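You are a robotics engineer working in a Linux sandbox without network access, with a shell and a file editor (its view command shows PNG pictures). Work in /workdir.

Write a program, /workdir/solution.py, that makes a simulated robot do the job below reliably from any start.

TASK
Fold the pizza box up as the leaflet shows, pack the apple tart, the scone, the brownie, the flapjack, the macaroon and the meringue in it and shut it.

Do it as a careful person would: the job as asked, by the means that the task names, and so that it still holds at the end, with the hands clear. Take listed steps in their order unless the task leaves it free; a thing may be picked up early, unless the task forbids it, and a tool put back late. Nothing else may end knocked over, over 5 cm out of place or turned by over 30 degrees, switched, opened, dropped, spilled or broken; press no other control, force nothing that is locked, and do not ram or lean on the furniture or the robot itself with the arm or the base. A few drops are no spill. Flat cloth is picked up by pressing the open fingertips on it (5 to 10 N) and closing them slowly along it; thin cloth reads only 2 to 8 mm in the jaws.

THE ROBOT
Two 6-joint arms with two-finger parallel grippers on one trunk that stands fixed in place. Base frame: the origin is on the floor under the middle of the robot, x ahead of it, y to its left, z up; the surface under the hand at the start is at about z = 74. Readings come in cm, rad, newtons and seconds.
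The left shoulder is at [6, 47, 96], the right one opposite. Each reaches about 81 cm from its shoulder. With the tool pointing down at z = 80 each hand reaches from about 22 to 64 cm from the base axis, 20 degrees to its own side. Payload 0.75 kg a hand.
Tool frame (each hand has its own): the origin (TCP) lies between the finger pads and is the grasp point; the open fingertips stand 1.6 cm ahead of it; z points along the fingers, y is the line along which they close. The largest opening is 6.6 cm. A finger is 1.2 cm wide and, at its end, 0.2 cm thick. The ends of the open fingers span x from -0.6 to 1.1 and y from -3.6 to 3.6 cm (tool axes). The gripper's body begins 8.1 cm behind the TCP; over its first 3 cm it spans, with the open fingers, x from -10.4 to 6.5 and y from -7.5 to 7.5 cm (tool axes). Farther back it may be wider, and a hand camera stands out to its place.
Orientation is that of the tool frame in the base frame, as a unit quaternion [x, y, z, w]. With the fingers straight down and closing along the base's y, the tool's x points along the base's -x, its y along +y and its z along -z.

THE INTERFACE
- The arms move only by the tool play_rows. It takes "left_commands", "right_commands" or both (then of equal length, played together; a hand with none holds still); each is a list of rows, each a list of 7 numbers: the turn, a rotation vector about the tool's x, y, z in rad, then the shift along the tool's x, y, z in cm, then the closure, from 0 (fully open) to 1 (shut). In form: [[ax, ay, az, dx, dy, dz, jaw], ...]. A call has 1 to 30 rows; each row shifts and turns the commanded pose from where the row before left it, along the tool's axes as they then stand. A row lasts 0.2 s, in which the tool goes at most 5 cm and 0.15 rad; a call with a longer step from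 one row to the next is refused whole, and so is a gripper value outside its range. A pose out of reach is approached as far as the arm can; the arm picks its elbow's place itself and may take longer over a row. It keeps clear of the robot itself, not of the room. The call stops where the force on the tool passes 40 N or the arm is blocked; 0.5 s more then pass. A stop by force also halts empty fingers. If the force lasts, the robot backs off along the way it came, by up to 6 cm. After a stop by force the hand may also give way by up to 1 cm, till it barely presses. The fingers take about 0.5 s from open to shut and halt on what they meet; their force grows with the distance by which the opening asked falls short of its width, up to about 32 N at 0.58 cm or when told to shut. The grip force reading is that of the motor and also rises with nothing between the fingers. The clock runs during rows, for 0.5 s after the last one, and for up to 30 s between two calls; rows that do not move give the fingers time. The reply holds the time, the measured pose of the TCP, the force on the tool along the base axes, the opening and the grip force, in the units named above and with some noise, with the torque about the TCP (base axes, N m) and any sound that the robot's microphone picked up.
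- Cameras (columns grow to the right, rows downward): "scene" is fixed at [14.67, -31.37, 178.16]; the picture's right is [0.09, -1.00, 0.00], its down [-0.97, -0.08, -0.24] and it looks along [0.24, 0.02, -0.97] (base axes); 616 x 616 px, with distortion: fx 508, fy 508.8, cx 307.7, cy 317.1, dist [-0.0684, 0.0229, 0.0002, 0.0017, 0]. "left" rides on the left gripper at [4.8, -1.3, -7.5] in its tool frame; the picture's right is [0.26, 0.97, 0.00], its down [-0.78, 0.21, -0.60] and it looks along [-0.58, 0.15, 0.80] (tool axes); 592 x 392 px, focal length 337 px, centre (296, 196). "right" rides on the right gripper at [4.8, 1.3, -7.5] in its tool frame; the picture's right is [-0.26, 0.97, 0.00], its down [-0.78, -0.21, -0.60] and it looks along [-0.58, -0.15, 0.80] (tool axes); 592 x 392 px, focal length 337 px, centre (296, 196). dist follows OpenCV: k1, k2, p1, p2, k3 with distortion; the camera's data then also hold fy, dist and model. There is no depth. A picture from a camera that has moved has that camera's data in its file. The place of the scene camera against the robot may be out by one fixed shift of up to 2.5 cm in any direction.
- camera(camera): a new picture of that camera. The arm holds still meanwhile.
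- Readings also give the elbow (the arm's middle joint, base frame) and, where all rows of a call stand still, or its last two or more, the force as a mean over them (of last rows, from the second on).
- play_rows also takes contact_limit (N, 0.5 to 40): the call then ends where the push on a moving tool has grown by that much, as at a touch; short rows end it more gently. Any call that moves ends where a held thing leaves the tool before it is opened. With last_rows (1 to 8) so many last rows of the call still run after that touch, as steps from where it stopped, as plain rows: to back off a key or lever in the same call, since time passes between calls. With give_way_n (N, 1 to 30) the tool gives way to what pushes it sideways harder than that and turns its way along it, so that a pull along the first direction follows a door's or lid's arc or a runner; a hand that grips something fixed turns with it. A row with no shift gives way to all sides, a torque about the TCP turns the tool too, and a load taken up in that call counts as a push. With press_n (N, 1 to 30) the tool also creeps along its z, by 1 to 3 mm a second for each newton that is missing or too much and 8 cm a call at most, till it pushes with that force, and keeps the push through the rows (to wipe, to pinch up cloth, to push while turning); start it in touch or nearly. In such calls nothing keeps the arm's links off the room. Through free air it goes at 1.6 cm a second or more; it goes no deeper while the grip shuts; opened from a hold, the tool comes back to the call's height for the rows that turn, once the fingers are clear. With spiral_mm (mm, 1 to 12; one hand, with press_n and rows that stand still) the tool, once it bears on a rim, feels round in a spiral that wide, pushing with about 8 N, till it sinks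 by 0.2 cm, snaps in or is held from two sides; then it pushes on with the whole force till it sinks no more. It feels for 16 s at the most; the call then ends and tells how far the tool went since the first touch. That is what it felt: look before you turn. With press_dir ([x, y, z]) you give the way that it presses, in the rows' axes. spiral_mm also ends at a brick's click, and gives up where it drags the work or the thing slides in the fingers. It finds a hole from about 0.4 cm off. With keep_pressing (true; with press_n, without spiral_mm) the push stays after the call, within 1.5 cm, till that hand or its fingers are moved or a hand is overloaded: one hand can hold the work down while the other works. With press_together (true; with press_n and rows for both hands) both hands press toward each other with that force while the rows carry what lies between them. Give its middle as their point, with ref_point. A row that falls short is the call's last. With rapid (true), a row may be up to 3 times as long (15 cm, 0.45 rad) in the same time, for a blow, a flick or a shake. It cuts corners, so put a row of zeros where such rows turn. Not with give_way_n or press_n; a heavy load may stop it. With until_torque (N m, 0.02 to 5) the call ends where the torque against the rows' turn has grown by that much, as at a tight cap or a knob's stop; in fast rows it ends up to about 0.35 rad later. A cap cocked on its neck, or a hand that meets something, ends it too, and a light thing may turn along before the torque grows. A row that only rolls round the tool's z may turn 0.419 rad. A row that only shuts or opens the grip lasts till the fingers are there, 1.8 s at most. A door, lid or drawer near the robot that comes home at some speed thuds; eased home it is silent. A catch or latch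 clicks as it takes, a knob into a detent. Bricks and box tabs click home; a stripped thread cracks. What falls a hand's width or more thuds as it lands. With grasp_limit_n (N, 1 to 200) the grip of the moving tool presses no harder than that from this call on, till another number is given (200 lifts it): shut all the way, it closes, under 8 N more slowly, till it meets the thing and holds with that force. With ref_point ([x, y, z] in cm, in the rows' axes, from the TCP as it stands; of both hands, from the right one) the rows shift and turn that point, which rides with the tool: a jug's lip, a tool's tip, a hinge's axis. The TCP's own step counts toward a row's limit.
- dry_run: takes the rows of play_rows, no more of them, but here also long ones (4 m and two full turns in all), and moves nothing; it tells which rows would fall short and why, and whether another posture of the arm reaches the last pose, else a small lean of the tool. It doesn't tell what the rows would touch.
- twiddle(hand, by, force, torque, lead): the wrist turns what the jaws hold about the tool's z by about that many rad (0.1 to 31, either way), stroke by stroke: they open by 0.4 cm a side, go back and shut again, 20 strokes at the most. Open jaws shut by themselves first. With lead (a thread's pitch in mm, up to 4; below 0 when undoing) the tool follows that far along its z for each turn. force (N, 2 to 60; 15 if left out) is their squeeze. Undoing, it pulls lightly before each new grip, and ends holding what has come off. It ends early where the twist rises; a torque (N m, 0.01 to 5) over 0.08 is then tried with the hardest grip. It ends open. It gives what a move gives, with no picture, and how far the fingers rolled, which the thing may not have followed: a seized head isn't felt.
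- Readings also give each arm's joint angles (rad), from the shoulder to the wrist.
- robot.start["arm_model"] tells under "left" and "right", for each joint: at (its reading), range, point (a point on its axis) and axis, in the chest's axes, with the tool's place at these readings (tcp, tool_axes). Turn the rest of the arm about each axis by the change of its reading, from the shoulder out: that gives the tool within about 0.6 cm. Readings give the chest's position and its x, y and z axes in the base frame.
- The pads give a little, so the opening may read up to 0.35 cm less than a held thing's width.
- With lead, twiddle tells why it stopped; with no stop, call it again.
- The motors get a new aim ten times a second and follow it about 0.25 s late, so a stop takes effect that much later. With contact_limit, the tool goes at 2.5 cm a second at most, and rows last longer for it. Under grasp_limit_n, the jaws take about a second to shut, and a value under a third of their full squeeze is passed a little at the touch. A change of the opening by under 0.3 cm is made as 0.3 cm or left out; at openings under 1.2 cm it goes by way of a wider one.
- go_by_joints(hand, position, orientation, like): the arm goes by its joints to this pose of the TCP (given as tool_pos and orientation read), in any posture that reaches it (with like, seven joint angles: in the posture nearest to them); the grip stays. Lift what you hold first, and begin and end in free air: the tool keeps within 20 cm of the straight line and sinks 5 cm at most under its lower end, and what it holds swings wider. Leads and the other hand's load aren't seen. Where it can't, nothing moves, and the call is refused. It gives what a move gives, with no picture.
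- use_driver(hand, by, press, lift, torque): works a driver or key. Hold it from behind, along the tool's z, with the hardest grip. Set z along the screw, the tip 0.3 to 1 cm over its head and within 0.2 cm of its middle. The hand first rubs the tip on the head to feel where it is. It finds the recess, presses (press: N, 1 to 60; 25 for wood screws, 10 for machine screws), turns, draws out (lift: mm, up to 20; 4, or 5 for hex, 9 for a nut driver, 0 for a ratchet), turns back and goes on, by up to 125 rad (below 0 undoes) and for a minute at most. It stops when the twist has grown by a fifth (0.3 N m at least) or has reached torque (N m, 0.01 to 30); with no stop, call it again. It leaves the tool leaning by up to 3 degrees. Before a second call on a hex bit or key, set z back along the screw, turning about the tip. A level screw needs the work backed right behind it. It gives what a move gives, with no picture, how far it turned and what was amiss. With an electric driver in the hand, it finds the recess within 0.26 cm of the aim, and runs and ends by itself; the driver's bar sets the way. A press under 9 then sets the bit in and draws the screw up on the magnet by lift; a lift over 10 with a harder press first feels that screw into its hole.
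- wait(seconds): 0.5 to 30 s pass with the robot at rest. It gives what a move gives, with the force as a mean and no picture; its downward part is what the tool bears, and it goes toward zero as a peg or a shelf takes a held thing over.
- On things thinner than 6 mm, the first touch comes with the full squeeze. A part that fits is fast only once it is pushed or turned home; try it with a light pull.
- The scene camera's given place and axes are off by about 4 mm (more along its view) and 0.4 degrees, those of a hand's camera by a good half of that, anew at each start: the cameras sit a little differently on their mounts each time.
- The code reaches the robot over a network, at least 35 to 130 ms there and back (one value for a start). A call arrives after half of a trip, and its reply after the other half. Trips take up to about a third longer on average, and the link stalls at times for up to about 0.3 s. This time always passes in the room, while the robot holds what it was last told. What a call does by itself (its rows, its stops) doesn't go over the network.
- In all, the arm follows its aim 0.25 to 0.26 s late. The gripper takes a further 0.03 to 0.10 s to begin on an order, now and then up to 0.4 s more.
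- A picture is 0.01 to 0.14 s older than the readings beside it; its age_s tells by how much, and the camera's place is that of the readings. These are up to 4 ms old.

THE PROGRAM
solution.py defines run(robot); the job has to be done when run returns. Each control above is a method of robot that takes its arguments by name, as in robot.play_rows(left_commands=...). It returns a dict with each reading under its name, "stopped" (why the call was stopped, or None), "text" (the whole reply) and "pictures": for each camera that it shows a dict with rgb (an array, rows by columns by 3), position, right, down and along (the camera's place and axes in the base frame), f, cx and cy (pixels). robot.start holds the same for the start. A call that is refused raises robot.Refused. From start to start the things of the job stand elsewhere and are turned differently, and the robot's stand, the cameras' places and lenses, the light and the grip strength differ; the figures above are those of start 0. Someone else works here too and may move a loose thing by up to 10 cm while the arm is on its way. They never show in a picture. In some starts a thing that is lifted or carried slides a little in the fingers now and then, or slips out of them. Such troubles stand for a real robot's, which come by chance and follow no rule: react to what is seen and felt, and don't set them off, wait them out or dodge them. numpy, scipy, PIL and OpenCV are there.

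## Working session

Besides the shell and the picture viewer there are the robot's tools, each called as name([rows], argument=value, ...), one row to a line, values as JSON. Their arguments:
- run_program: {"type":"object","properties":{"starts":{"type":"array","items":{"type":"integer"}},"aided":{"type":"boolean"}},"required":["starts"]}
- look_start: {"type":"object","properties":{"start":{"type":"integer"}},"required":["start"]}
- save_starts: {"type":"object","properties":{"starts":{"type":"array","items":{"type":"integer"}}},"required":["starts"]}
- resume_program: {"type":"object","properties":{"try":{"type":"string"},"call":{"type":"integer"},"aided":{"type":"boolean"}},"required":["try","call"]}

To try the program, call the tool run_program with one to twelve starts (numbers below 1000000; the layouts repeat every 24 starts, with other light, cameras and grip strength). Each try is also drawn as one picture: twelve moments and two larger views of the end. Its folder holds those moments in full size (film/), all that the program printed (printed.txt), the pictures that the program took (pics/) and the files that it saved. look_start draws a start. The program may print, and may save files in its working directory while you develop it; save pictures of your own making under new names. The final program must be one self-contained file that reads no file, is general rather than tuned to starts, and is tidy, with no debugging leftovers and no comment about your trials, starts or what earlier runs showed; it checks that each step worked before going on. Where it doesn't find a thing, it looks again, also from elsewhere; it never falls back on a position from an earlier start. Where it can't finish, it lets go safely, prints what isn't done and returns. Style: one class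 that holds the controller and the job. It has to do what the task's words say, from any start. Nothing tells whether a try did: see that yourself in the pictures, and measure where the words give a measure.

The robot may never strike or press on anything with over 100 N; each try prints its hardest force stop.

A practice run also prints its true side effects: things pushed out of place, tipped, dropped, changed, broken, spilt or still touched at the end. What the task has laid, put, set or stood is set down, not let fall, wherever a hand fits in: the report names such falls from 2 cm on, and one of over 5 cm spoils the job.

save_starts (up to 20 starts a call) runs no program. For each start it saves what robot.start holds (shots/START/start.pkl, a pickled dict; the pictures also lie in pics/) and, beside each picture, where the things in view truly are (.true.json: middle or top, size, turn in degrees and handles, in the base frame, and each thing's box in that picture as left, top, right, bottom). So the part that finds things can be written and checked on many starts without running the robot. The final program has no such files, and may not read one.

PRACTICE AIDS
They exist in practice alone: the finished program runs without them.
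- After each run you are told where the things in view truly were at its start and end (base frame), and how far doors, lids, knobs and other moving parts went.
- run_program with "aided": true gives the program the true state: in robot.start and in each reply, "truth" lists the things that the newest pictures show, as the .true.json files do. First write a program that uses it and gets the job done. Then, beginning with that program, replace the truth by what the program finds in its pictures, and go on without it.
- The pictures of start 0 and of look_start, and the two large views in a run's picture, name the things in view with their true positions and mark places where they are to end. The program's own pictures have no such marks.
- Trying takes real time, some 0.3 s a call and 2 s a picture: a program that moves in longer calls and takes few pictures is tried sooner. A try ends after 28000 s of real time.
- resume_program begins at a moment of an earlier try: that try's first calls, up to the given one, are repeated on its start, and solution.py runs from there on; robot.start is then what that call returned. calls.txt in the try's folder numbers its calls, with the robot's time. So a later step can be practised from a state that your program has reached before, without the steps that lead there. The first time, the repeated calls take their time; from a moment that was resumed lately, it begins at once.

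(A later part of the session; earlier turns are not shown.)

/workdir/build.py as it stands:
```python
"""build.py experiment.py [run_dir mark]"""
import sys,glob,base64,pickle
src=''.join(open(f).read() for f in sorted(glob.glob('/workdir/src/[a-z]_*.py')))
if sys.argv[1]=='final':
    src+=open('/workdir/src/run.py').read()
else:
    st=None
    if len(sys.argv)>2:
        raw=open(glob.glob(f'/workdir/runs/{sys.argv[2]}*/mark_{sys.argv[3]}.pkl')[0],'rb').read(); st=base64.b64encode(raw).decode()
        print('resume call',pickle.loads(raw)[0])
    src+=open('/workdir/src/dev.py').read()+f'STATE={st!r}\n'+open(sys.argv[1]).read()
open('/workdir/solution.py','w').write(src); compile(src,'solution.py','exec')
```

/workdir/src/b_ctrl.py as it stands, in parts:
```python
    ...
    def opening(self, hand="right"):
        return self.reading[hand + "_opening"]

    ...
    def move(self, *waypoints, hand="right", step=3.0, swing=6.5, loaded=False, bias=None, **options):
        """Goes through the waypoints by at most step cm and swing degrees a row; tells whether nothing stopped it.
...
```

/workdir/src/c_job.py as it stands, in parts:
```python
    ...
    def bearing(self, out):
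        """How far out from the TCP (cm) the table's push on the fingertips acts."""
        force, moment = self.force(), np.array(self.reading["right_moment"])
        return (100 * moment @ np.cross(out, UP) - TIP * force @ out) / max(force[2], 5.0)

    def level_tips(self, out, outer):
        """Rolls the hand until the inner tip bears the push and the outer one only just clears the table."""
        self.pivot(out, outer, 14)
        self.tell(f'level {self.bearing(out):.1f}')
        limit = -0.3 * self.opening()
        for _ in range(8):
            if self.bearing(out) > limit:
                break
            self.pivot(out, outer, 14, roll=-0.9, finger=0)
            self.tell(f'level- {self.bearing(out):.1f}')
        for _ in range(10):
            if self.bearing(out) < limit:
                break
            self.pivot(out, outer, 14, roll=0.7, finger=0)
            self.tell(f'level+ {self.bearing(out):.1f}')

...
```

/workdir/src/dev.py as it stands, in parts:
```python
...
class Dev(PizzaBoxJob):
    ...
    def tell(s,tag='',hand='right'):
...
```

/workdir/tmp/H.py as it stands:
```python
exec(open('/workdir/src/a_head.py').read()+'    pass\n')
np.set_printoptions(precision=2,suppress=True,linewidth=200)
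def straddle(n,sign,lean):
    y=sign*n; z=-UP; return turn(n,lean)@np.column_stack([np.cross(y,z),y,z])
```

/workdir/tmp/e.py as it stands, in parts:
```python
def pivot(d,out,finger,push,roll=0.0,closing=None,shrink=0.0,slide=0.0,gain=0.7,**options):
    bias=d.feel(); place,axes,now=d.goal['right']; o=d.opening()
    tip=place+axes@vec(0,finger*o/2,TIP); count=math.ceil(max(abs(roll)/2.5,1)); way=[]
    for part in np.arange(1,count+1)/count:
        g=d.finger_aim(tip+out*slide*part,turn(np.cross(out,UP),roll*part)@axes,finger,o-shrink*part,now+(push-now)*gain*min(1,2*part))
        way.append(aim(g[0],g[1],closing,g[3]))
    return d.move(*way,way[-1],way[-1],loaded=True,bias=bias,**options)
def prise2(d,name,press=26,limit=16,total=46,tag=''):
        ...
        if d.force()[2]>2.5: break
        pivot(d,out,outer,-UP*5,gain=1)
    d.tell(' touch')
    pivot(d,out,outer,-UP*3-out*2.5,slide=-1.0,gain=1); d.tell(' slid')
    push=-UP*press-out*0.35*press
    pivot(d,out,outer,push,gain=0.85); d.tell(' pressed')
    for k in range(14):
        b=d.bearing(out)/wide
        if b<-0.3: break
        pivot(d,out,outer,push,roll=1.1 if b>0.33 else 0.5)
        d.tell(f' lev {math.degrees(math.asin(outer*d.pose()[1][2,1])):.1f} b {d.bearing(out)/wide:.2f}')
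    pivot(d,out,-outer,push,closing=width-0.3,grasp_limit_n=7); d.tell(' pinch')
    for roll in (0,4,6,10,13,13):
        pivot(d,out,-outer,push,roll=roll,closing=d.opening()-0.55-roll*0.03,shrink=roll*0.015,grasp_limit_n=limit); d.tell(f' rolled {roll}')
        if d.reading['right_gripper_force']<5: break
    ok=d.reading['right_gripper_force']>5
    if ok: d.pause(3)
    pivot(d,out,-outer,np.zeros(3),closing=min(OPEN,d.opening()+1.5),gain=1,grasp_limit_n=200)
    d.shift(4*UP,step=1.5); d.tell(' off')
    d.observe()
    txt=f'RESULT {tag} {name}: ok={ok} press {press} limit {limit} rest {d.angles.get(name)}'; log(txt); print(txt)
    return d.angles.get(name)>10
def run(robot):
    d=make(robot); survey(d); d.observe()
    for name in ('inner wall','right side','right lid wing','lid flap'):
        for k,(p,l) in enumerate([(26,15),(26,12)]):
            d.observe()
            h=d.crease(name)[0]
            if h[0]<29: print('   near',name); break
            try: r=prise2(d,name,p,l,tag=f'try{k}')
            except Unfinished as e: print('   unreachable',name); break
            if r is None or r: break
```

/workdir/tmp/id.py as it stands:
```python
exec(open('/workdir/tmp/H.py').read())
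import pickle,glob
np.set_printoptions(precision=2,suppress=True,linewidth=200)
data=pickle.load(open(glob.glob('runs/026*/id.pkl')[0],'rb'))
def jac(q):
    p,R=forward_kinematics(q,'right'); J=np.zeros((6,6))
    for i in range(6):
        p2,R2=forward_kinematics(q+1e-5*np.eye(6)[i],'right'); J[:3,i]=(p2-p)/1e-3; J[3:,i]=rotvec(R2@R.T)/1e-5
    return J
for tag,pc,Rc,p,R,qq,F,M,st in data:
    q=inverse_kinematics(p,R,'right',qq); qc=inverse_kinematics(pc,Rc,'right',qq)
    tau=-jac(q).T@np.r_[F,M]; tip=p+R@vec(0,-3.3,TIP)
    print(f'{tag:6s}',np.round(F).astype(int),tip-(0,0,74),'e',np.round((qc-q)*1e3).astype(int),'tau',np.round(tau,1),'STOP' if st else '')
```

```bash
cd /workdir; cut -c1-170 runs/027*/log.txt | head -100
```

```text
-- inner wall heel 0.30320109139869905
9  touch: op 6.60/0 F [-1  0  7] M [ 0.37 -0.04  0.07] tips [0.37 0.44 1.01][ 0.39 -6.11  0.19] box 51.8,-34.3,175.6 
10  slid: op 6.60/0 F [6 7 6] M [ 0.28  0.01 -0.1 ] tips [0.47 0.7  0.95][ 0.49 -5.85  0.19] box 51.8,-34.3,175.6 
11  pressed: op 6.60/0 F [ 3  8 16] M [ 0.65  0.04 -0.02] tips [0.49 0.71 0.92][ 0.49 -5.85  0.18] box 51.8,-34.3,175.6 
12  lev -5.3 b 0.15: op 6.60/0 F [ 1 10 27] M [ 0.42  0.14 -0.15] tips [0.55 0.73 0.75][ 0.53 -5.84  0.14] box 51.8,-34.3,175.6 
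13  lev -5.2 b -0.38: op 6.53/0 F [ 4 11 26] M [-0.46  0.19 -0.34] tips [0.56 0.73 0.74][ 0.57 -5.77  0.15] box 51.8,-34.3,175.6 
14  pinch: op 6.40/4 F [-2  8 29] M [-0.17  0.22 -0.28] tips [0.54 0.71 0.74][ 0.57 -5.66  0.15] box 51.8,-34.3,175.6 
15  rolled 0: op 6.14/7 F [-2  6 28] M [ 0.07  0.14 -0.13] tips [0.53 0.7  0.72][ 0.56 -5.42  0.15] box 51.9,-34.2,175.6 
16  rolled 4: op 5.97/14 F [ 5 12 24] M [-0.59  0.23 -0.23] tips [0.54 0.66 0.66][ 0.65 -5.31  0.46] box 51.9,-34.2,175.6 Wt=2 Iw=2
17  rolled 6: op 5.91/14 F [ 3 11 23] M [-0.58  0.26 -0.1 ] tips [0.63 0.64 0.58][ 0.78 -5.25  0.99] box 51.9,-34.3,175.6 Wt=5 Iw=6
18  rolled 10: op 5.21/0 F [ 1  8 24] M [-0.47  0.26 -0.03] tips [0.82 0.55 0.42][ 0.96 -4.52  1.63] box 51.9,-34.3,175.6 
20  off: op 6.57/0 F [ 1  1 -2] M [ 0.1  -0.04  0.  ] tips [0.19 1.32 4.28][ 0.23 -5.05  5.87] box 51.9,-34.5,175.6 
RESULT try0 inner wall: ok=False press 26 limit 15 rest 0.3
-- inner wall heel 0.3032010913986991
24  touch: op 6.57/0 F [1 0 7] M [0.19 0.04 0.03] tips [0.09 0.44 1.02][ 0.05 -6.08  0.19] box 51.9,-34.5,175.6 
25  slid: op 6.60/0 F [6 6 5] M [ 0.32  0.   -0.08] tips [0.22 0.7  0.93][ 0.17 -5.85  0.18] box 51.9,-34.5,175.6 
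26  pressed: op 6.60/1 F [ 4  9 16] M [ 0.75 -0.17 -0.06] tips [0.28 0.73 0.89][ 0.18 -5.83  0.17] box 51.9,-34.5,175.6 
27  lev -5.5 b 0.39: op 6.60/0 F [ 4  9 26] M [ 0.79  0.03 -0.02] tips [0.29 0.76 0.82][ 0.18 -5.81  0.18] box 51.9,-34.5,175.6 
28  lev -5.1 b -0.52: op 6.44/0 F [ 2 11 29] M [-0.75  0.3  -0.22] tips [0.29 0.72 0.74][ 0.36 -5.7   0.16] box 51.9,-34.5,175.6 
29  pinch: op 6.04/5 F [-2  7 28] M [-0.73  0.37 -0.17] tips [0.29 0.69 0.7 ][ 0.38 -5.32  0.13] box 51.9,-34.5,175.6 
30  rolled 0: op 6.04/11 F [-4  6 24] M [-0.3   0.1  -0.02] tips [0.3  0.68 0.71][ 0.42 -5.34  0.15] box 51.9,-34.5,175.6 
31  rolled 4: op 6.01/11 F [ 2 10 26] M [-0.74  0.29 -0.09] tips [0.35 0.69 0.67][ 0.49 -5.32  0.48] box 51.9,-34.5,175.6 Wt=3 Iw=3
32  rolled 6: op 5.97/12 F [ 1 10 25] M [-0.63  0.27  0.03] tips [0.41 0.68 0.58][ 0.58 -5.27  1.  ] box 51.9,-34.5,175.6 Wt=5 Iw=6
33  rolled 10: op 4.88/0 F [-2  7 25] M [-0.28  0.36 -0.1 ] tips [0.64 0.67 0.39][ 0.61 -4.06  1.58] box 51.9,-34.6,175.6 
35  off: op 6.37/0 F [ 0 -1 -3] M [ 0.08 -0.04 -0.01] tips [0.07 1.49 3.85][ 0.01 -4.69  5.4 ] box 51.9,-34.8,175.7 
RESULT try1 inner wall: ok=False press 26 limit 12 rest -0.1
-- right side heel 0.0
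39  touch: op 6.34/0 F [1 0 7] M [-0.07  0.37 -0.04] tips [-0.67  0.11  0.81][5.62 0.11 0.02] box 51.9,-34.8,175.7 
40  slid: op 6.37/0 F [-3 -2  1] M [ 0.06 -0.03  0.03] tips [-1.39  0.18  0.83][4.94 0.23 0.05] box 52.2,-34.9,175.4 
41  pressed: op 6.37/0 F [-3  2 22] M [-0.06  0.79 -0.06] tips [-1.41  0.26  0.82][4.91 0.24 0.03] box 52.2,-34.9,175.4 
42  lev -6.1 b 0.41: op 6.40/1 F [-7  1 21] M [ 0.09  0.71 -0.1 ] tips [-1.38  0.27  0.7 ][4.98 0.23 0.02] box 52.2,-34.9,175.4 
43  lev -5.3 b 0.43: op 6.44/2 F [-7  2 24] M [ 0.01  0.79 -0.04] tips [-1.42  0.23  0.6 ][4.99 0.23 0.01] box 52.2,-34.9,175.4 
44  lev -3.9 b 0.43: op 6.44/2 F [-8  0 25] M [-0.05  0.87  0.  ] tips [-1.46  0.27  0.46][4.96 0.26 0.02] box 52.2,-34.9,175.4 
45  lev -3.0 b 0.44: op 6.47/3 F [-10   0  26] M [-0.03  0.92 -0.05] tips [-1.49  0.26  0.36][4.97 0.25 0.02] box 52.2,-34.9,175.4 
46  lev -2.0 b 0.43: op 6.47/3 F [-9  1 26] M [-0.04  0.89 -0.02] tips [-1.47  0.27  0.27][4.99 0.26 0.04] box 52.2,-34.9,175.4 
47  lev -0.8 b -0.63: op 6.40/1 F [-16  -1  29] M [-0.43 -0.88 -0.11] tips [-1.47  0.27  0.24][4.93 0.22 0.14] box 52.2,-34.9,175.7 
48  pinch: op 6.40/9 F [-10   1  30] M [-0.42 -0.89 -0.11] tips [-1.46  0.28  0.24][4.94 0.23 0.16] box 52.3,-34.9,175.7 
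49  rolled 0: op 6.40/15 F [-9  2 27] M [-0.33 -0.87 -0.09] tips [-1.45  0.29  0.25][4.95 0.28 0.17] box 52.3,-34.9,175.5 
50  rolled 4: op 6.37/15 F [-10   1  24] M [-0.32 -0.84 -0.06] tips [-1.41  0.28  0.24][4.95 0.24 0.58] box 52.3,-34.9,175.6 Rs=6
51  rolled 6: op 5.71/0 F [-6  2 23] M [-0.22 -0.56  0.07] tips [-1.39  0.32  0.3 ][4.25 0.33 1.17] box 52.3,-34.9,175.8 
53  off: op 6.53/0 F [ 0  0 -3] M [ 0.04 -0.1  -0.02] tips [-1.34  0.6   3.97][5.1  0.53 5.07] box 52.3,-34.9,175.8 
RESULT try0 right side: ok=False press 26 limit 15 rest 0.0
-- right side heel 0.0
56  touch: op 6.57/1 F [-5 -1  7] M [-0.07  0.31  0.  ] tips [-0.6   0.08  0.79][5.93 0.09 0.05] box 52.3,-34.9,175.8 
57  slid: op 6.60/1 F [-8 -1  8] M [ 0.03  0.29 -0.02] tips [-1.03  0.01  0.75][5.53 0.05 0.04] box 52.3,-34.9,175.8 
58  pressed: op 6.57/1 F [-4  2 21] M [-0.02  0.79 -0.06] tips [-1.02  0.06  0.74][5.51 0.07 0.04] box 52.3,-34.9,175.8 
59  lev -5.4 b 0.44: op 6.60/1 F [-8  2 24] M [-0.06  0.81 -0.03] tips [-1.06  0.06  0.64][5.51 0.06 0.01] box 52.3,-34.9,175.8 
60  lev -3.9 b 0.42: op 6.60/1 F [-10   1  25] M [-0.02  0.9  -0.05] tips [-1.08  0.07  0.46][5.5  0.06 0.01] box 52.3,-34.9,175.8 
61  lev -2.7 b 0.44: op 6.60/1 F [-9  1 24] M [ 0.01  0.85 -0.04] tips [-1.07  0.07  0.32][5.52 0.06 0.01] box 52.3,-34.9,175.8 
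62  lev -1.7 b 0.28: op 6.60/2 F [-10   0  25] M [-0.08  0.6  -0.01] tips [-1.08  0.07  0.21][5.52 0.06 0.01] box 52.3,-34.9,175.8 
63  lev -1.5 b -0.57: op 6.40/0 F [-13   0  24] M [-0.26 -0.74 -0.14] tips [-1.11  0.11  0.23][5.29 0.1  0.07] box 52.3,-34.9,175.8 
64  pinch: op 6.04/7 F [-7  0 26] M [-0.33 -0.54 -0.09] tips [-1.09  0.13  0.21][4.94 0.12 0.03] box 52.3,-34.9,175.8 
65  rolled 0: op 6.01/12 F [-8  0 25] M [-0.31 -0.74 -0.12] tips [-1.06  0.14  0.21][4.95 0.14 0.03] box 52.3,-34.9,175.8 
66  rolled 4: op 6.01/11 F [-9  0 25] M [-0.31 -0.78 -0.06] tips [-1.07  0.17  0.24][4.94 0.18 0.44] box 52.3,-34.9,175.8 Rs=4
67  rolled 6: op 5.94/11 F [-11  -1  27] M [-0.34 -0.84 -0.02] tips [-1.04  0.26  0.28][4.84 0.27 1.11] box 52.3,-34.9,175.8 Rs=12
68  rolled 10: op 4.95/0 F [-3  1 23] M [-0.16 -0.48  0.01] tips [-1.04  0.34  0.37][3.68 0.34 1.86] box 52.3,-34.9,175.9 
70  off: op 6.50/0 F [ 0 -1 -2] M [ 0.05 -0.08 -0.05] tips [-1.39  0.81  3.75][4.77 0.75 5.81] box 52.4,-34.9,175.9 
RESULT try1 right side: ok=False press 26 limit 12 rest 0.0
-- right lid wing heel 0.0
73  touch: op 6.01/1 F [-4  1  3] M [0.04 0.18 0.02] tips [-1.12 -0.12  0.79][ 4.85 -0.11  0.09] box 52.4,-34.9,176.0 
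74  slid: op 6.14/4 F [-14   4  18] M [-0.05  0.71 -0.15] tips [-1.28  0.14  0.65][ 4.83 -0.03  0.05] box 52.4,-34.9,176.0 
75  pressed: op 6.11/3 F [-10   1  26] M [-0.07  0.88 -0.14] tips [-1.24  0.12  0.61][ 4.84 -0.04  0.04] box 52.4,-34.9,176.0 
76  lev -4.4 b 0.48: op 6.04/2 F [-7  0 26] M [-0.09  0.89 -0.1 ] tips [-1.21  0.1   0.53][ 4.81 -0.02  0.06] box 52.4,-34.9,176.0 
77  lev -3.8 b 0.42: op 6.04/2 F [-8  0 26] M [-0.12  0.8  -0.08] tips [-1.21  0.11  0.46][ 4.81 -0.01  0.06] box 52.4,-34.9,176.0 
78  lev -2.5 b 0.41: op 6.04/2 F [-7  0 24] M [-0.1   0.76 -0.07] tips [-1.21  0.09  0.33][4.82 0.03 0.07] box 52.4,-34.9,176.0 
79  lev -1.1 b 0.19: op 6.07/3 F [-9  1 24] M [-0.14  0.45 -0.01] tips [-1.24  0.12  0.2 ][4.83 0.04 0.08] box 52.4,-34.9,176.0 
80  lev -1.0 b -0.25: op 6.04/2 F [-11   2  26] M [-0.29 -0.19 -0.03] tips [-1.25  0.14  0.18][4.78 0.04 0.08] box 52.4,-34.9,176.0 
81  lev -0.4 b -0.60: op 5.84/0 F [-12   2  25] M [-0.37 -0.72 -0.02] tips [-1.26  0.14  0.2 ][4.58 0.03 0.16] box 52.4,-34.9,176.0 
82  pinch: op 5.48/8 F [-6 -1 26] M [-0.37 -0.55 -0.06] tips [-1.28  0.16  0.21][4.2  0.05 0.15] box 52.4,-34.9,176.0 
83  rolled 0: op 5.45/14 F [-10   1  24] M [-0.39 -0.62 -0.1 ] tips [-1.27  0.16  0.21][4.18 0.05 0.15] box 52.4,-34.9,176.0 
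84  rolled 4: op 5.45/14 F [-9  1 26] M [-0.37 -0.77 -0.08] tips [-1.25  0.23  0.24][4.2  0.11 0.5 ] box 52.4,-34.9,176.0 Rw=5
85  rolled 6: op 4.79/0 F [-6 -1 23] M [-0.28 -0.57 -0.06] tips [-1.31  0.37  0.35][3.42 0.27 1.07] box 52.4,-34.9,175.8 
87  off: op 6.27/0 F [ 0  0 -2] M [-0.07 -0.07  0.  ] tips [-1.65  0.06  3.77][ 4.53 -0.08  4.81] box 52.4,-34.9,176.3 
RESULT try0 right lid wing: ok=False press 26 limit 15 rest 0.1
-- right lid wing heel 0.0
90  touch: op 5.97/0 F [-2  0  3] M [ 0.02  0.1  -0.01] tips [-1.27 -0.03  0.83][ 4.66 -0.    0.08] box 52.4,-34.9,176.3 
91  slid: op 6.01/1 F [-7  2  6] M [-0.02  0.18 -0.06] tips [-1.76  0.08  0.82][4.2  0.02 0.08] box 52.6,-34.8,176.8 
92  pressed: op 5.97/1 F [-4  0 22] M [-0.05  0.83 -0.04] tips [-1.75  0.08  0.78][4.17 0.03 0.05] box 52.6,-34.8,176.8 
93  lev -5.9 b 0.37: op 6.01/1 F [-7  1 23] M [-0.13  0.63 -0.04] tips [-1.78  0.1   0.67][4.19 0.07 0.06] box 52.6,-34.8,176.8 
94  lev -4.8 b 0.41: op 6.04/2 F [-10   0  24] M [-0.17  0.75 -0.01] tips [-1.83  0.13  0.57][4.19 0.09 0.06] box 52.6,-34.8,176.8 
95  lev -4.0 b 0.42: op 6.04/2 F [-10   0  26] M [-0.12  0.81  0.01] tips [-1.83  0.16  0.46][4.2  0.11 0.04] box 52.6,-34.8,176.8 
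96  lev -2.6 b 0.41: op 6.04/2 F [-9  0 24] M [-0.15  0.77 -0.01] tips [-1.85  0.22  0.35][4.19 0.15 0.07] box 52.6,-34.8,176.8 
97  lev -1.7 b 0.40: op 6.04/3 F [-9  0 26] M [-0.12  0.83 -0.03] tips [-1.86  0.23  0.26][4.18 0.18 0.08] box 52.6,-34.8,176.8 
98  lev -0.7 b -0.62: op 6.01/1 F [-13   2  26] M [-0.28 -0.75 -0.03] tips [-1.86  0.27  0.17][4.15 0.19 0.11] box 52.6,-34.8,176.8 
99  pinch: op 6.01/9 F [-9  1 28] M [-0.32 -0.63 -0.04] tips [-1.87  0.27  0.17][4.14 0.19 0.11] box 52.6,-34.8,176.8 
100  rolled 0: op 6.01/11 F [-10   1  28] M [-0.34 -0.67 -0.01] tips [-1.87  0.27  0.17][4.14 0.19 0.11] box 52.6,-34.8,176.8 
101  rolled 4: op 5.97/11 F [-10   2  24] M [-0.35 -0.78  0.01] tips [-1.83  0.34  0.23][4.13 0.25 0.53] box 52.6,-34.8,176.8 Rw=6
102  rolled 6: op 5.12/0 F [-4 -2 23] M [-0.28 -0.51 -0.07] tips [-1.84  0.47  0.31][3.22 0.38 1.08] box 52.6,-34.8,176.8 
104  off: op 6.60/0 F [ 0  0 -2] M [-0.07 -0.08  0.04] tips [-2.27  0.34  4.01][4.25 0.26 5.06] box 52.6,-34.8,177.0 
RESULT try1 right lid wing: ok=False press 26 limit 12 rest 0.1
-- lid flap heel 0.0
107  touch: op 6.01/0 F [-4  2  4] M [-0.04  0.16 -0.02] tips [0.17 4.65 0.13][ 0.14 -1.31  0.87] box 52.6,-34.8,177.0 
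108  slid: op 6.07/2 F [ 4 -7  6] M [-0.33  0.17  0.09] tips [0.16 4.65 0.13][ 0.13 -1.38  0.86] box 52.6,-34.8,177.0 
109  pressed: op 6.11/3 F [ 3 -9 18] M [-0.56  0.21  0.07] tips [0.16 4.65 0.11][ 0.14 -1.42  0.81] box 52.6,-34.8,177.0 
110  lev -5.8 b 0.44: op 6.11/2 F [  4 -10  23] M [-0.74  0.29  0.07] tips [0.14 4.65 0.06][ 0.14 -1.43  0.67] box 52.6,-34.8,177.0 
111  lev -4.4 b 0.47: op 6.11/3 F [ 2 -9 24] M [-0.8   0.35  0.03] tips [0.12 4.67 0.08][ 0.12 -1.42  0.55] box 52.6,-34.8,177.0 
112  lev -3.3 b 0.48: op 6.11/3 F [  2 -10  25] M [-0.84  0.38  0.  ] tips [0.11 4.68 0.08][ 0.09 -1.42  0.44] box 52.6,-34.8,177.0 
113  lev -2.4 b 0.45: op 6.11/3 F [  2 -10  25] M [-0.8   0.36 -0.01] tips [0.09 4.69 0.08][ 0.07 -1.41  0.34] box 52.6,-34.8,177.0 
114  lev -1.6 b 0.05: op 6.11/4 F [ -1 -10  27] M [-0.21  0.35  0.09] tips [0.08 4.7  0.07][ 0.04 -1.4   0.25] box 52.6,-34.8,177.0 
115  lev -1.4 b -0.63: op 5.87/0 F [  0 -10  25] M [0.84 0.16 0.14] tips [0.08 4.45 0.13][ 0.04 -1.42  0.27] box 52.6,-34.8,177.0 
```

```bash
cd /workdir; cut -c1-170 runs/027*/log.txt | tail -11; cut -c1-150 runs/023_start9/printed.txt | grep -E "pinch|rolled|RESULT" | tail -22;  cut -c1-150 runs/023_start4/printed.txt | grep -E "pinch|rolled|RESULT" | head -28
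```

```text
114  lev -1.6 b 0.05: op 6.11/4 F [ -1 -10  27] M [-0.21  0.35  0.09] tips [0.08 4.7  0.07][ 0.04 -1.4   0.25] box 52.6,-34.8,177.0 
115  lev -1.4 b -0.63: op 5.87/0 F [  0 -10  25] M [0.84 0.16 0.14] tips [0.08 4.45 0.13][ 0.04 -1.42  0.27] box 52.6,-34.8,177.0 
116  pinch: op 5.28/9 F [-1 -7 28] M [0.76 0.03 0.07] tips [0.1  3.9  0.09][ 0.05 -1.38  0.23] box 52.6,-34.8,177.1 
117  rolled 0: op 5.25/14 F [-1 -9 27] M [0.64 0.21 0.07] tips [0.11 3.88 0.12][ 0.06 -1.37  0.24] box 52.6,-34.8,177.1 
118  rolled 4: op 5.25/14 F [  1 -10  26] M [0.71 0.18 0.1 ] tips [0.1  3.91 0.51][ 0.04 -1.33  0.28] box 52.6,-34.8,177.1 Fl=5
119  rolled 6: op 5.21/13 F [ 2 -9 24] M [0.73 0.14 0.08] tips [0.07 3.85 1.11][ 0.02 -1.3   0.34] box 52.6,-34.8,177.1 Fl=13
120  rolled 10: op 5.12/14 F [-3 -9 28] M [0.58 0.08 0.06] tips [-0.06  3.69  2.09][-0.11 -1.16  0.46] box 52.6,-34.8,177.1 Fl=25
121  rolled 13: op 4.49/9 F [  2 -11  21] M [0.15 0.05 0.03] tips [-0.2   3.32  3.02][-0.29 -0.51  0.69] box 52.6,-34.6,177.1 Fl=36
122  rolled 13: op 3.89/14 F [  0 -10  24] M [0.12 0.01 0.07] tips [-0.28  2.87  3.67][-0.37  0.08  0.96] box 52.6,-34.2,177.3 Fl=44
125  off: op 5.45/0 F [ 4  0 -3] M [ 0.01 -0.04  0.08] tips [-0.78  2.57  8.05][-0.85 -1.32  4.24] box 52.6,-34.2,177.1 Fl=21
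RESULT try0 lid flap: ok=True press 26 limit 15 rest 21.2
RESULT try2 inner wall: ok=False press 28 limit 13 level 3.4 inset 0.30 rest 16.8
98  pinch: op 5.35/16 F [-6  1 25] M [-0.19 -0.69  0.24] tips [-0.97 -0.17  0.09][ 4.37 -0.19 -0.19] box 56.0,-39.2,170.4 Rs=17
99  rolled: op 3.75/0 F [-1 -1 21] M [-0.23 -0.42  0.04] tips [-0.97 -0.34  0.08][ 2.71 -0.36  0.83] box 55.9,-39.2,170.4 Rs=17
RESULT try0 right lid wing: ok=False press 28 limit 17 level -3.9 inset 1.35 rest 0.5
110  pinch: op 5.12/19 F [-8  2 30] M [-0.18 -0.75  0.29] tips [-0.63 -0.34  0.09][ 4.48 -0.34 -0.18] box 55.9,-39.2,170.7 Rs=17
111  rolled: op 4.82/17 F [-13   4  34] M [-0.25 -0.67  0.11] tips [-0.52 -0.42  0.02][ 4.19 -0.52  1.04] box 55.9,-39.2,170.7 Rs=17 Rw=19
112  rolled: op 3.78/10 F [-19   4  32] M [ 0.08 -0.52  0.25] tips [ 0.22 -0.31  0.  ][ 2.44 -0.32  3.06] box 56.2,-39.1,171.6 Rs=17 Rw=57
RESULT try1 right lid wing: ok=False press 30 limit 21 level -3.9 inset 1.12 rest 25.2
123  pinch: op 4.87/9 F [-6  2 27] M [-0.12 -0.25  0.12] tips [-1.12 -0.02  0.12][ 3.74 -0.02 -0.17] box 57.0,-39.0,173.3 Rs=17 Rw=25
124  rolled: op 3.89/9 F [-6  2 25] M [-0.18 -0.42 -0.03] tips [-0.87 -0.08  0.07][ 2.94 -0.16  0.84] box 57.0,-39.0,173.3 Rs=17 Rw=53
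125  rolled: op 3.47/0 F [-16   3  25] M [ 0.51 -1.8   0.38] tips [-0.87 -0.07 -0.17][ 1.25 -0.05  2.58] box 57.1,-39.0,173.7 Rs=17 Rw=96
RESULT try2 right lid wing: ok=False press 28 limit 13 level -3.9 inset 0.87 rest 47.6
134  pinch: op 5.57/15 F [  5 -11  29] M [0.8  0.14 0.37] tips [0.11 4.39 0.2 ][ 0.06 -1.17  0.53] box 58.0,-39.1,175.0 Rw=48
135  rolled: op 5.46/14 F [ 7 -9 23] M [0.6  0.1  0.07] tips [0.21 4.01 1.55][ 0.13 -1.35  0.5 ] box 58.0,-39.1,175.0 Rw=48 Fl=20
136  rolled: op 3.78/10 F [ 4 -8 23] M [-0.02 -0.08 -0.07] tips [0.91 2.34 3.06][ 0.92 -0.02  0.1 ] box 58.1,-38.6,175.0 Rw=48 Fl=57
RESULT try0 lid flap: ok=False press 28 limit 17 level -3.4 inset 1.57 rest 24.5
150  pinch: op 5.15/2 F [-2  1  4] M [0.19 0.01 0.02] tips [-0.56  3.89  0.28][-0.71 -1.25  0.61] box 57.6,-35.6,177.0 Rw=47 Fl=24
151  rolled: op 3.56/2 F [-2  1  2] M [ 0.06 -0.01  0.05] tips [-0.5   2.97  0.46][-0.62 -0.59  0.64] box 57.6,-35.5,177.0 Rw=47 Fl=44
RESULT try1 lid flap: ok=False press 30 limit 21 level -3.2 inset 1.15 rest 25.2
163  pinch: op 5.29/0 F [-4  2 10] M [0.24 0.16 0.02] tips [0.81 3.91 0.09][ 0.61 -1.37  0.46] box 57.3,-32.7,179.0 Rw=47 Fl=25
164  rolled: op 3.98/3 F [-4  2  4] M [0.11 0.04 0.  ] tips [0.73 3.27 0.26][ 0.61 -0.7   0.44] box 57.3,-32.6,179.0 Rw=47 Fl=35
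RESULT try2 lid flap: ok=False press 28 limit 13 level -3.4 inset 1.29 rest 25.2
10  pinch: op 4.54/0 F [-1 -1  3] M [-0.09  0.06  0.04] tips [0.42 0.22 0.44][4.94 0.39 0.17] box 45.5,-36.3,187.1 
RESULT try0 right side: ok=False press 28 limit 17 level -3.4 inset -0.46 rest 0.0
19  pinch: op 5.11/22 F [-12  -2  22] M [-0.03 -0.19 -0.03] tips [-0.19  0.06  0.27][4.91 0.09 0.06] box 46.4,-36.2,185.9 
20  rolled: op 4.64/4 F [-12  -3  24] M [ 0.08 -0.61  0.03] tips [ 0.23 -0.09  0.38][ 4.77 -0.12  1.36] box 47.4,-36.1,186.2 Rs=14
RESULT try1 right side: ok=False press 30 limit 21 level -3.4 inset 0.11 rest 0.0
30  pinch: op 4.86/4 F [-7 -2  9] M [-0.02 -0.05 -0.03] tips [0.12 0.02 0.28][4.97 0.03 0.07] box 49.1,-36.0,185.4 
RESULT try2 right side: ok=False press 28 limit 13 level -2.7 inset -0.14 rest -0.0
48  pinch: op 5.90/0 F [-1  0  0] M [ 0.05 -0.07  0.01] tips [0.78 0.51 0.27][ 1.16 -5.37  0.39] box 50.0,-36.0,184.6 
49  rolled: op 5.58/0 F [-1  0  0] M [ 0.05 -0.07  0.01] tips [0.8  0.54 0.28][ 1.16 -5.03  0.44] box 50.0,-36.0,184.6 
RESULT try0 inner wall: ok=False press 28 limit 17 level 2.9 inset 0.35 rest -0.0
61  pinch: op 5.76/20 F [10 14 29] M [-0.78  0.04  0.06] tips [0.48 0.59 0.28][ 0.63 -5.16 -0.02] box 50.4,-36.4,184.2 
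62  rolled: op 5.69/18 F [10 12 26] M [-0.63 -0.1   0.14] tips [0.56 0.57 0.29][ 0.74 -5.04  1.24] box 50.3,-36.6,184.2 Wt=8 Iw=8
63  rolled: op 4.97/29 F [ 6 10 29] M [ 0.25 -0.17  0.16] tips [ 0.64 -0.02  0.42][ 0.68 -3.1   4.32] box 50.3,-36.8,184.6 Iw=62
RESULT try1 inner wall: ok=False press 30 limit 21 level -2.7 inset 0.21 rest 28.0
82  pinch: op 6.19/0 F [-2 -1  0] M [ 0.03 -0.06 -0.02] tips [-0.54  1.14  0.27][-0.48 -5.04  0.41] box 50.0,-36.3,187.6 Iw=27
83  rolled: op 5.83/1 F [-1  0  0] M [ 0.06 -0.05 -0.06] tips [-0.58  1.2   0.29][-0.53 -4.63  0.46] box 50.0,-36.2,187.6 Iw=28
RESULT try2 inner wall: ok=False press 28 limit 13 level 2.9 inset 0.64 rest 28.5
94  pinch: op 5.08/15 F [-14   3  29] M [-0.09  0.07  0.02] tips [-1.   -0.16  0.32][ 4.08 -0.16  0.11] box 50.3,-37.5,185.8 
95  rolled: op 4.86/16 F [-16   2  30] M [ 0.06 -0.69  0.33] tips [-0.93 -0.18  0.37][ 3.81 -0.24  1.43] box 50.3,-37.5,185.8 Rw=18
96  rolled: op 3.28/0 F [-12   2  24] M [-0.1   0.13 -0.27] tips [-0.46 -0.22  0.55][ 1.54 -0.29  3.15] box 50.5,-37.4,186.4 Rw=21
RESULT try0 right lid wing: ok=False press 28 limit 17 level -3.4 inset 1.08 rest 21.2
107  pinch: op 4.00/16 F [-13   2  28] M [-0.05 -0.38 -0.1 ] tips [-0.37 -0.    0.3 ][ 3.62 -0.11  0.09] box 51.7,-36.7,188.4 Rw=21
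RESULT try1 right lid wing: ok=False press 30 limit 21 level -3.4 inset 0.00 rest 22.2
117  pinch: op 5.04/8 F [-10  -1  25] M [-0.14  0.26 -0.02] tips [-0.74 -0.29  0.3 ][ 4.29 -0.28  0.1 ] box 52.3,-36.3,192.0 Rw=22
118  rolled: op 4.18/11 F [-12   1  24] M [ 0.03 -0.41  0.01] tips [-0.63 -0.28  0.38][ 3.46 -0.41  1.25] box 52.3,-36.3,192.1 Rw=41
119  rolled: op 3.24/0 F [-14   2  22] M [-0.09  0.    0.02] tips [-1.01 -0.57  0.53][ 0.95 -0.57  3.11] box 52.3,-36.3,192.1 Rw=98
RESULT try2 right lid wing: ok=False press 28 limit 13 level -3.4 inset 1.04 rest 51.7
130  pinch: op 5.36/14 F [ 15 -13  27] M [0.3  0.02 0.12] tips [0.92 3.81 0.26][ 0.81 -1.54  0.58] box 53.4,-35.6,193.7 Rw=52
```

```bash
cd /workdir; python3 - <<'EOF'
s=open('tmp/e.py').read()
s=s.replace("gain=0.7,**options):","gain=0.7,rate=2.5,**options):").replace("abs(roll)/2.5","abs(roll)/rate")
s=s.replace("return d.move(*way,way[-1],way[-1],loaded=True,bias=bias,**options)","return d.move(*way,way[-1],way[-1],loaded=True,bias=bias,swing=8,**options)")
s=s.replace("if b<-0.3: break","if b<0.25: break").replace("roll=1.1 if b>0.33 else 0.5","roll=0.7")
a=s.index("    for roll in (0,4,6,10,13,13):"); b=s.index("    ok=d.reading")
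s=s[:a]+"""    shut=d.opening()-0.8
    pivot(d,out,-outer,push,closing=shut,grasp_limit_n=limit); d.tell(f' firm b {d.bearing(out)/wide:.2f}')
    pivot(d,out,-outer,push,roll=26,shrink=0.25,rate=6.5); d.tell(' rolled')
"""+s[b:]
s=s.replace("[(26,15),(26,12)]","[(26,13),(26,16)]").replace("d.angles.get(name)>10","d.angles.get(name)>4")
open('tmp/e.py','w').write(s)
EOF
python3 build.py tmp/e.py
```

```text
(no output)
```

run_program(starts=[16], aided=true)

```text
start 16: the program ran to its end; ended at 200 s after 136 calls; force stops 0; side effects: none; picture: runs/028_start16/film.png
truly, at the start (base frame, cm): pizza box middle [51.8, -34.3, 74.1], turned 176.0 degrees; apple tart middle [33.5, -2.8, 74.9], turned -94.0 degrees; pizza box inside top [51.8, -34.4, 74.3], turned 176.0 degrees; scone middle [39.8, -0.9, 75.2], turned -86.0 degrees; brownie middle [48.9, 5.7, 75.0], turned -76.0 degrees; flapjack middle [48.2, -2.0, 74.9], turned -3.0 degrees; macaroon middle [59.1, 7.7, 75.2], turned -111.0 degrees; meringue middle [54.9, -8.5, 75.2], turned -60.0 degrees; pizza box right front ear middle [40.7, -20.6, 74.1], turned to -0.0 degrees (shut 90.0, open 0.0); pizza box right side middle [39.7, -33.4, 74.1], turned to 0.0 degrees (shut 90.0, open 0.0); pizza box wall top middle [53.0, -18.8, 74.1], turned to -0.0 degrees (shut 90.0, open 0.0); pizza box inner wall middle [53.2, -16.0, 74.1], turned to 0.0 degrees (shut 90.0, open 0.0); pizza box front wall middle [52.8, -21.6, 74.1], turned to -0.0 degrees (shut 90.0, open 0.0); pizza box right back ear middle [38.8, -45.9, 74.1], turned to 0.0 degrees (shut 90.0, open 0.0)
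truly, at the end (base frame, cm): pizza box middle [52.6, -35.9, 74.2], turned 177.0 degrees; apple tart middle [33.5, -2.8, 74.9], turned -94.0 degrees; scone middle [39.8, -0.9, 75.2], turned -86.0 degrees; brownie middle [48.9, 5.7, 75.0], turned -76.0 degrees; flapjack middle [48.2, -2.0, 74.9], turned -3.0 degrees; macaroon middle [59.1, 7.7, 75.2], turned -111.0 degrees; meringue middle [54.9, -8.5, 75.2], turned -60.0 degrees; pizza box lid flap middle [50.5, -72.3, 74.6], turned to 13.7 degrees (shut 90.0, open 0.0); pizza box lid middle [51.2, -60.7, 74.1], turned to 0.0 degrees (shut 90.0, open 0.0); pizza box left lid wing middle [62.3, -61.7, 74.2], turned to 0.1 degrees (shut 90.0, open 0.0); pizza box right lid wing middle [40.0, -60.4, 74.2], turned to 0.1 degrees (shut 90.0, open 0.0); pizza box back wall middle [51.9, -48.6, 74.2], turned to -0.0 degrees (shut 90.0, open 0.0); pizza box left back ear middle [64.0, -49.2, 74.2], turned to 0.0 degrees (shut 90.0, open 0.0); pizza box right back ear middle [39.8, -47.8, 74.3], turned to 0.0 degrees (shut 90.0, open 0.0); pizza box left side middle [64.8, -36.6, 74.2], turned to 0.0 degrees (shut 90.0, open 0.0); pizza box right side middle [40.5, -35.2, 74.3], turned to 2.9 degrees (shut 90.0, open 0.0)
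truly, parts that move: pizza box right front ear turns from 90 (shut) to 0 (open) degrees: -0 at the start, -0 to -0 on the way, 0 at the end; pizza box right side turns from 90 (shut) to 0 (open) degrees: 0 at the start, 0 to 2.9 on the way, 2.9 at the end; pizza box wall top turns from 90 (shut) to 0 (open) degrees: -0 at the start, -0 to 1.4 on the way, 1.3 at the end; pizza box inner wall turns from 90 (shut) to 0 (open) degrees: 0 at the start, 0 to 0.4 on the way, 0.3 at the end; pizza box front wall turns from 90 (shut) to 0 (open) degrees: -0 at the start, -0.1 to -0 on the way, 0 at the end; pizza box right back ear turns from 90 (shut) to 0 (open) degrees: 0 at the start, 0 to 0 on the way, 0 at the end; pizza box right lid wing turns from 90 (shut) to 0 (open) degrees: 0 at the start, 0 to 0.8 on the way, 0.1 at the end; pizza box lid flap turns from 90 (shut) to 0 (open) degrees: 0 at the start, 0 to 32.8 on the way, 13.7 at the end
RESULT try0 inner wall: ok=False press 26 limit 13 rest 0.4
RESULT try1 inner wall: ok=False press 26 limit 16 rest 0.3
RESULT try0 right side: ok=False press 26 limit 13 rest 0.0
RESULT try1 right side: ok=False press 26 limit 16 rest 2.9
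RESULT try0 right lid wing: ok=False press 26 limit 13 rest 0.1
RESULT try1 right lid wing: ok=False press 26 limit 16 rest 0.1
RESULT try0 lid flap: ok=True press 26 limit 13 rest 13.7
```

```bash
cd /workdir; cut -c1-150 runs/028*/log.txt | grep -B1 -E "pinch|firm|rolled|RESULT" | grep -v off
```

```text
12  lev -5.2 b -0.39: op 6.57/0 F [ 3 11 28] M [-0.52  0.24 -0.39] tips [0.43 0.86 0.74][ 0.4  -5.68  0.14] box 51.8,-34.3,175.6 
13  pinch: op 6.30/6 F [-4  5 28] M [ 0.01  0.18 -0.22] tips [0.43 0.84 0.75][ 0.41 -5.43  0.17] box 51.8,-34.3,175.6 
14  firm b 0.09: op 5.87/7 F [-2  4 23] M [0.28 0.06 0.02] tips [0.37 0.49 0.78][ 0.51 -5.35  0.2 ] box 51.7,-34.6,174.9 
15  rolled: op 5.38/0 F [ 3  9 22] M [-0.28  0.21 -0.05] tips [0.8  0.26 0.37][ 0.99 -4.8   2.19] box 51.7,-34.9,174.3 
RESULT try0 inner wall: ok=False press 26 limit 13 rest 0.4
--
27  lev -5.3 b -0.33: op 6.53/0 F [ 4 13 25] M [-0.32  0.2  -0.27] tips [0.32 0.63 0.74][ 0.3  -5.87  0.14] box 51.7,-35.1,174.1 
28  pinch: op 6.27/5 F [-3  7 26] M [ 0.02  0.18 -0.2 ] tips [0.28 0.61 0.77][ 0.28 -5.63  0.18] box 51.7,-35.1,174.1 
29  firm b 0.14: op 5.78/9 F [-1  9 26] M [0.4  0.18 0.09] tips [0.27 0.41 0.74][ 0.4  -5.34  0.17] box 51.6,-35.2,173.8 
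30  rolled: op 5.21/0 F [ 1  8 26] M [-0.38  0.34  0.  ] tips [0.69 0.25 0.36][ 0.79 -4.65  2.13] box 51.6,-35.3,173.6 
RESULT try1 inner wall: ok=False press 26 limit 16 rest 0.3
--
48  lev -1.7 b -0.23: op 6.60/0 F [-11   0  26] M [-0.18 -0.18 -0.13] tips [-1.63  0.18  0.22][4.97 0.06 0.02] box 51.9,-35.7,173.5 
49  pinch: op 6.57/8 F [-12  -1  26] M [-0.35 -0.77 -0.09] tips [-1.64  0.17  0.22][4.93 0.06 0.04] box 51.9,-35.7,173.5 
50  firm b -0.47: op 6.53/11 F [-8  2 30] M [-0.47 -0.73 -0.16] tips [-1.6   0.16  0.2 ][4.93 0.05 0.02] box 51.9,-35.7,173.5 
51  rolled: op 5.81/0 F [-10   0  25] M [-0.2  -0.43 -0.05] tips [-1.58  0.41  0.41][3.72 0.28 2.79] box 51.9,-35.7,173.5 
RESULT try0 right side: ok=False press 26 limit 13 rest 0.0
--
67  lev -1.8 b -0.11: op 6.60/2 F [-12   0  27] M [-0.19  0.02 -0.08] tips [-1.55 -0.38  0.25][ 5.04 -0.62  0.05] box 52.3,-36.2,174.9 
68  pinch: op 6.53/7 F [-12   0  27] M [-0.33 -0.6  -0.11] tips [-1.53 -0.39  0.26][ 4.99 -0.65  0.06] box 52.3,-36.2,175.1 
69  firm b -0.49: op 6.53/14 F [-9  1 27] M [-0.36 -0.67 -0.09] tips [-1.54 -0.37  0.26][ 4.98 -0.63  0.06] box 52.3,-36.1,175.1 
70  rolled: op 5.64/0 F [-8  1 25] M [-0.18 -0.48 -0.01] tips [-1.53 -0.12  0.42][ 3.63 -0.35  2.7 ] box 52.3,-36.1,175.2 Rs=3
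RESULT try1 right side: ok=False press 26 limit 16 rest 2.9
--
90  lev -0.7 b -0.63: op 6.04/1 F [-12   2  24] M [-0.34 -0.7   0.  ] tips [-1.86  0.1   0.17][ 4.18 -0.01  0.09] box 52.5,-36.1,176.3 Rs=3
91  pinch: op 6.04/8 F [-10   1  26] M [-0.43 -0.76 -0.05] tips [-1.85  0.11  0.17][4.19 0.   0.11] box 52.5,-36.1,176.3 Rs=3
92  firm b -0.62: op 6.01/11 F [-10   0  29] M [-0.45 -0.82 -0.02] tips [-1.84  0.11  0.17][4.17 0.   0.11] box 52.5,-36.1,176.3 Rs=3
93  rolled: op 5.38/0 F [-6 -2 27] M [-0.2  -0.56 -0.03] tips [-1.86  0.49  0.51][3.03 0.32 2.74] box 52.5,-36.1,176.3 Rs=3
RESULT try0 right lid wing: ok=False press 26 limit 13 rest 0.1
--
112  lev -0.7 b -0.60: op 5.87/0 F [-13   2  26] M [-0.33 -0.71 -0.01] tips [-1.63  0.37  0.18][4.24 0.35 0.1 ] box 52.5,-36.1,176.5 Rs=3
113  pinch: op 5.81/7 F [-10   0  24] M [-0.34 -0.73 -0.02] tips [-1.61  0.38  0.2 ][4.2  0.34 0.16] box 52.5,-36.1,176.5 Rs=3
114  firm b -0.58: op 5.81/14 F [-9  1 26] M [-0.32 -0.74 -0.08] tips [-1.61  0.38  0.2 ][4.2  0.34 0.16] box 52.5,-36.1,176.5 Rs=3
115  rolled: op 4.98/0 F [-5 -2 25] M [-0.21 -0.55 -0.13] tips [-1.6   0.75  0.54][2.92 0.62 2.63] box 52.5,-36.1,176.5 Rs=3
RESULT try1 right lid wing: ok=False press 26 limit 16 rest 0.1
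--
130  lev -1.5 b -0.22: op 6.14/3 F [  0 -10  26] M [0.22 0.23 0.09] tips [-0.13  4.69  0.09][-0.12 -1.45  0.25] box 52.6,-36.1,176.5 
131  pinch: op 5.31/8 F [-2 -8 28] M [0.83 0.21 0.2 ] tips [0.   3.87 0.07][-0.02 -1.44  0.23] box 52.6,-36.1,176.8 
132  firm b -0.41: op 5.28/11 F [-4 -6 25] M [0.51 0.04 0.16] tips [0.02 3.85 0.09][-0.01 -1.43  0.25] box 52.6,-36.1,176.8 
133  rolled: op 5.08/12 F [  0 -10  28] M [ 0.41 -0.01  0.08] tips [-0.26  3.43  2.64][-0.29 -1.2   0.55] box 52.6,-36.1,176.8 Fl=33
RESULT try0 lid flap: ok=True press 26 limit 13 rest 13.7
```

```bash
cd /workdir; cat >> tmp/id.py <<'EOF'
print('----')
A=[];B=[]
for tag,pc,Rc,p,R,qq,F,M,st in data:
    f=R.T@F; m=R.T@M*100
    A.append(np.hstack([-np.array([[0,-f[2],f[1]],[f[2],0,-f[0]],[-f[1],f[0],0]]),np.eye(3)])); B.append(m)
A=np.vstack(A);B=np.concatenate(B); x=np.linalg.lstsq(A,B,rcond=None)[0]; print(x, (A@x-B).reshape(-1,3).std(0))
for k,(tag,pc,Rc,p,R,qq,F,M,st) in enumerate(data):
    if k%3==0: print(tag,R.T@F,R.T@M*100,(A@x-B).reshape(-1,3)[k])
EOF
python3 tmp/id.py | sed -n '/----/,$p'
```

```text
----
[ 0.9  -2.81  0.91  4.11  3.33  1.15] [10.92  4.15  5.09]
down [-0.93  0.72  1.21] [-4.73  4.96 -4.36] [ 4.79 -3.56  3.53]
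down [ 0.38 -0.01 -1.01] [-8.56  8.24 -4.99] [15.52 -3.65  7.2 ]
down [ 0.39  0.09 -1.  ] [-2.88  2.42 -1.7 ] [9.72 2.17 4.02]
down [  2.93   7.76 -13.92] [32.76 19.21 13.  ] [ 3.45 -0.71  3.35]
down [  4.23  15.38 -27.73] [56.84 39.56 18.81] [11.26 -7.46  8.05]
up [  1.88   7.45 -17.5 ] [59.12 19.85 11.66] [-12.6    0.92   1.47]
up [ 0.11  0.25 -5.81] [30.45  2.73  8.07] [-10.24   5.93  -6.38]
down [  1.56   3.4  -10.6 ] [19.01 10.64  9.08] [11.8   3.64 -0.47]
down [  2.91  12.56 -23.32] [51.35 35.3  17.26] [ 6.91 -8.36  3.37]
roll+ [  4.81  14.79 -23.42] [70.84 32.31 20.4 ] [-14.31  -3.55   7.58]
roll+ [  3.55  14.55 -21.73] [63.59 26.74 23.96] [-11.6   -0.65   0.27]
roll- [  2.97  12.2  -23.07] [48.01 30.83 23.63] [ 9.87 -4.06 -3.16]
roll- [  2.83  11.94 -25.16] [53.15 33.07 27.05] [10.84 -4.55 -7.2 ]
in [  3.42  14.79 -22.56] [64.04 22.33 24.21] [-9.93  4.39 -0.12]
in [  5.36  20.66 -26.61] [66.98 31.91 31.47] [-6.79  0.21  3.33]
out [  4.    17.55 -26.95] [55.16 35.87 27.16] [ 8.79 -4.68  1.01]
out [  1.09   7.04 -21.6 ] [57.08 26.48 17.57] [ 1.33 -2.73 -7.  ]
out [ -0.96  -2.   -18.42] [53.05 21.2   4.78] [ 4.64 -2.16 -8.11]
out [ -1.88  -7.86 -14.45] [51.91 14.18 -7.66] [-0.06  0.45 -3.55]
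up [ -0.48  -5.69 -11.32] [61.49  8.72 -8.49] [-20.42   4.36   3.18]
up [-1.57 -5.78 -5.83] [35.45  5.74 -1.75] [-9.73  1.41 -6.72]
up [-1.82 -3.44  1.71] [ 5.7  -4.71  1.13] [-3.29  4.86 -8.17]
up [ 0.28 -2.21  2.32] [ 8.84 -3.38  3.37] [-9.26  4.88 -3.4 ]
up [-2.03 -2.53  2.78] [ 5.49 -7.85  1.5 ] [-6.9   6.84 -8.33]
down [-0.37 -0.92 -0.38] [-4.7   4.27  0.83] [10.7  -0.94 -1.55]
down [-0.01  0.31 -1.16] [-7.72  5.19 -3.07] [14.83 -0.82  4.48]
```

```bash
cd /workdir; python3 -c "
from PIL import Image
im=Image.open('start0/pics/000_right.png'); print(im.size)
a=Image.open('shots/16/pics/000_left.png').resize((1184,784),Image.LANCZOS); a.save('tmp/v.png')"; ls runs/028_start16/film runs/028_start16/pics
```

```text
(592, 392)
runs/028_start16/film:
00_0s.png
01_12s.png
02_23s.png
03_40s.png
04_61s.png
05_79s.png
06_90s.png
07_110s.png
08_130s.png
09_153s.png
10_173s.png
11_200s.png

runs/028_start16/pics:
000_left.json
000_left.png
000_right.json
000_right.png
000_scene.json
000_scene.png
003_scene.json
003_scene.png
```

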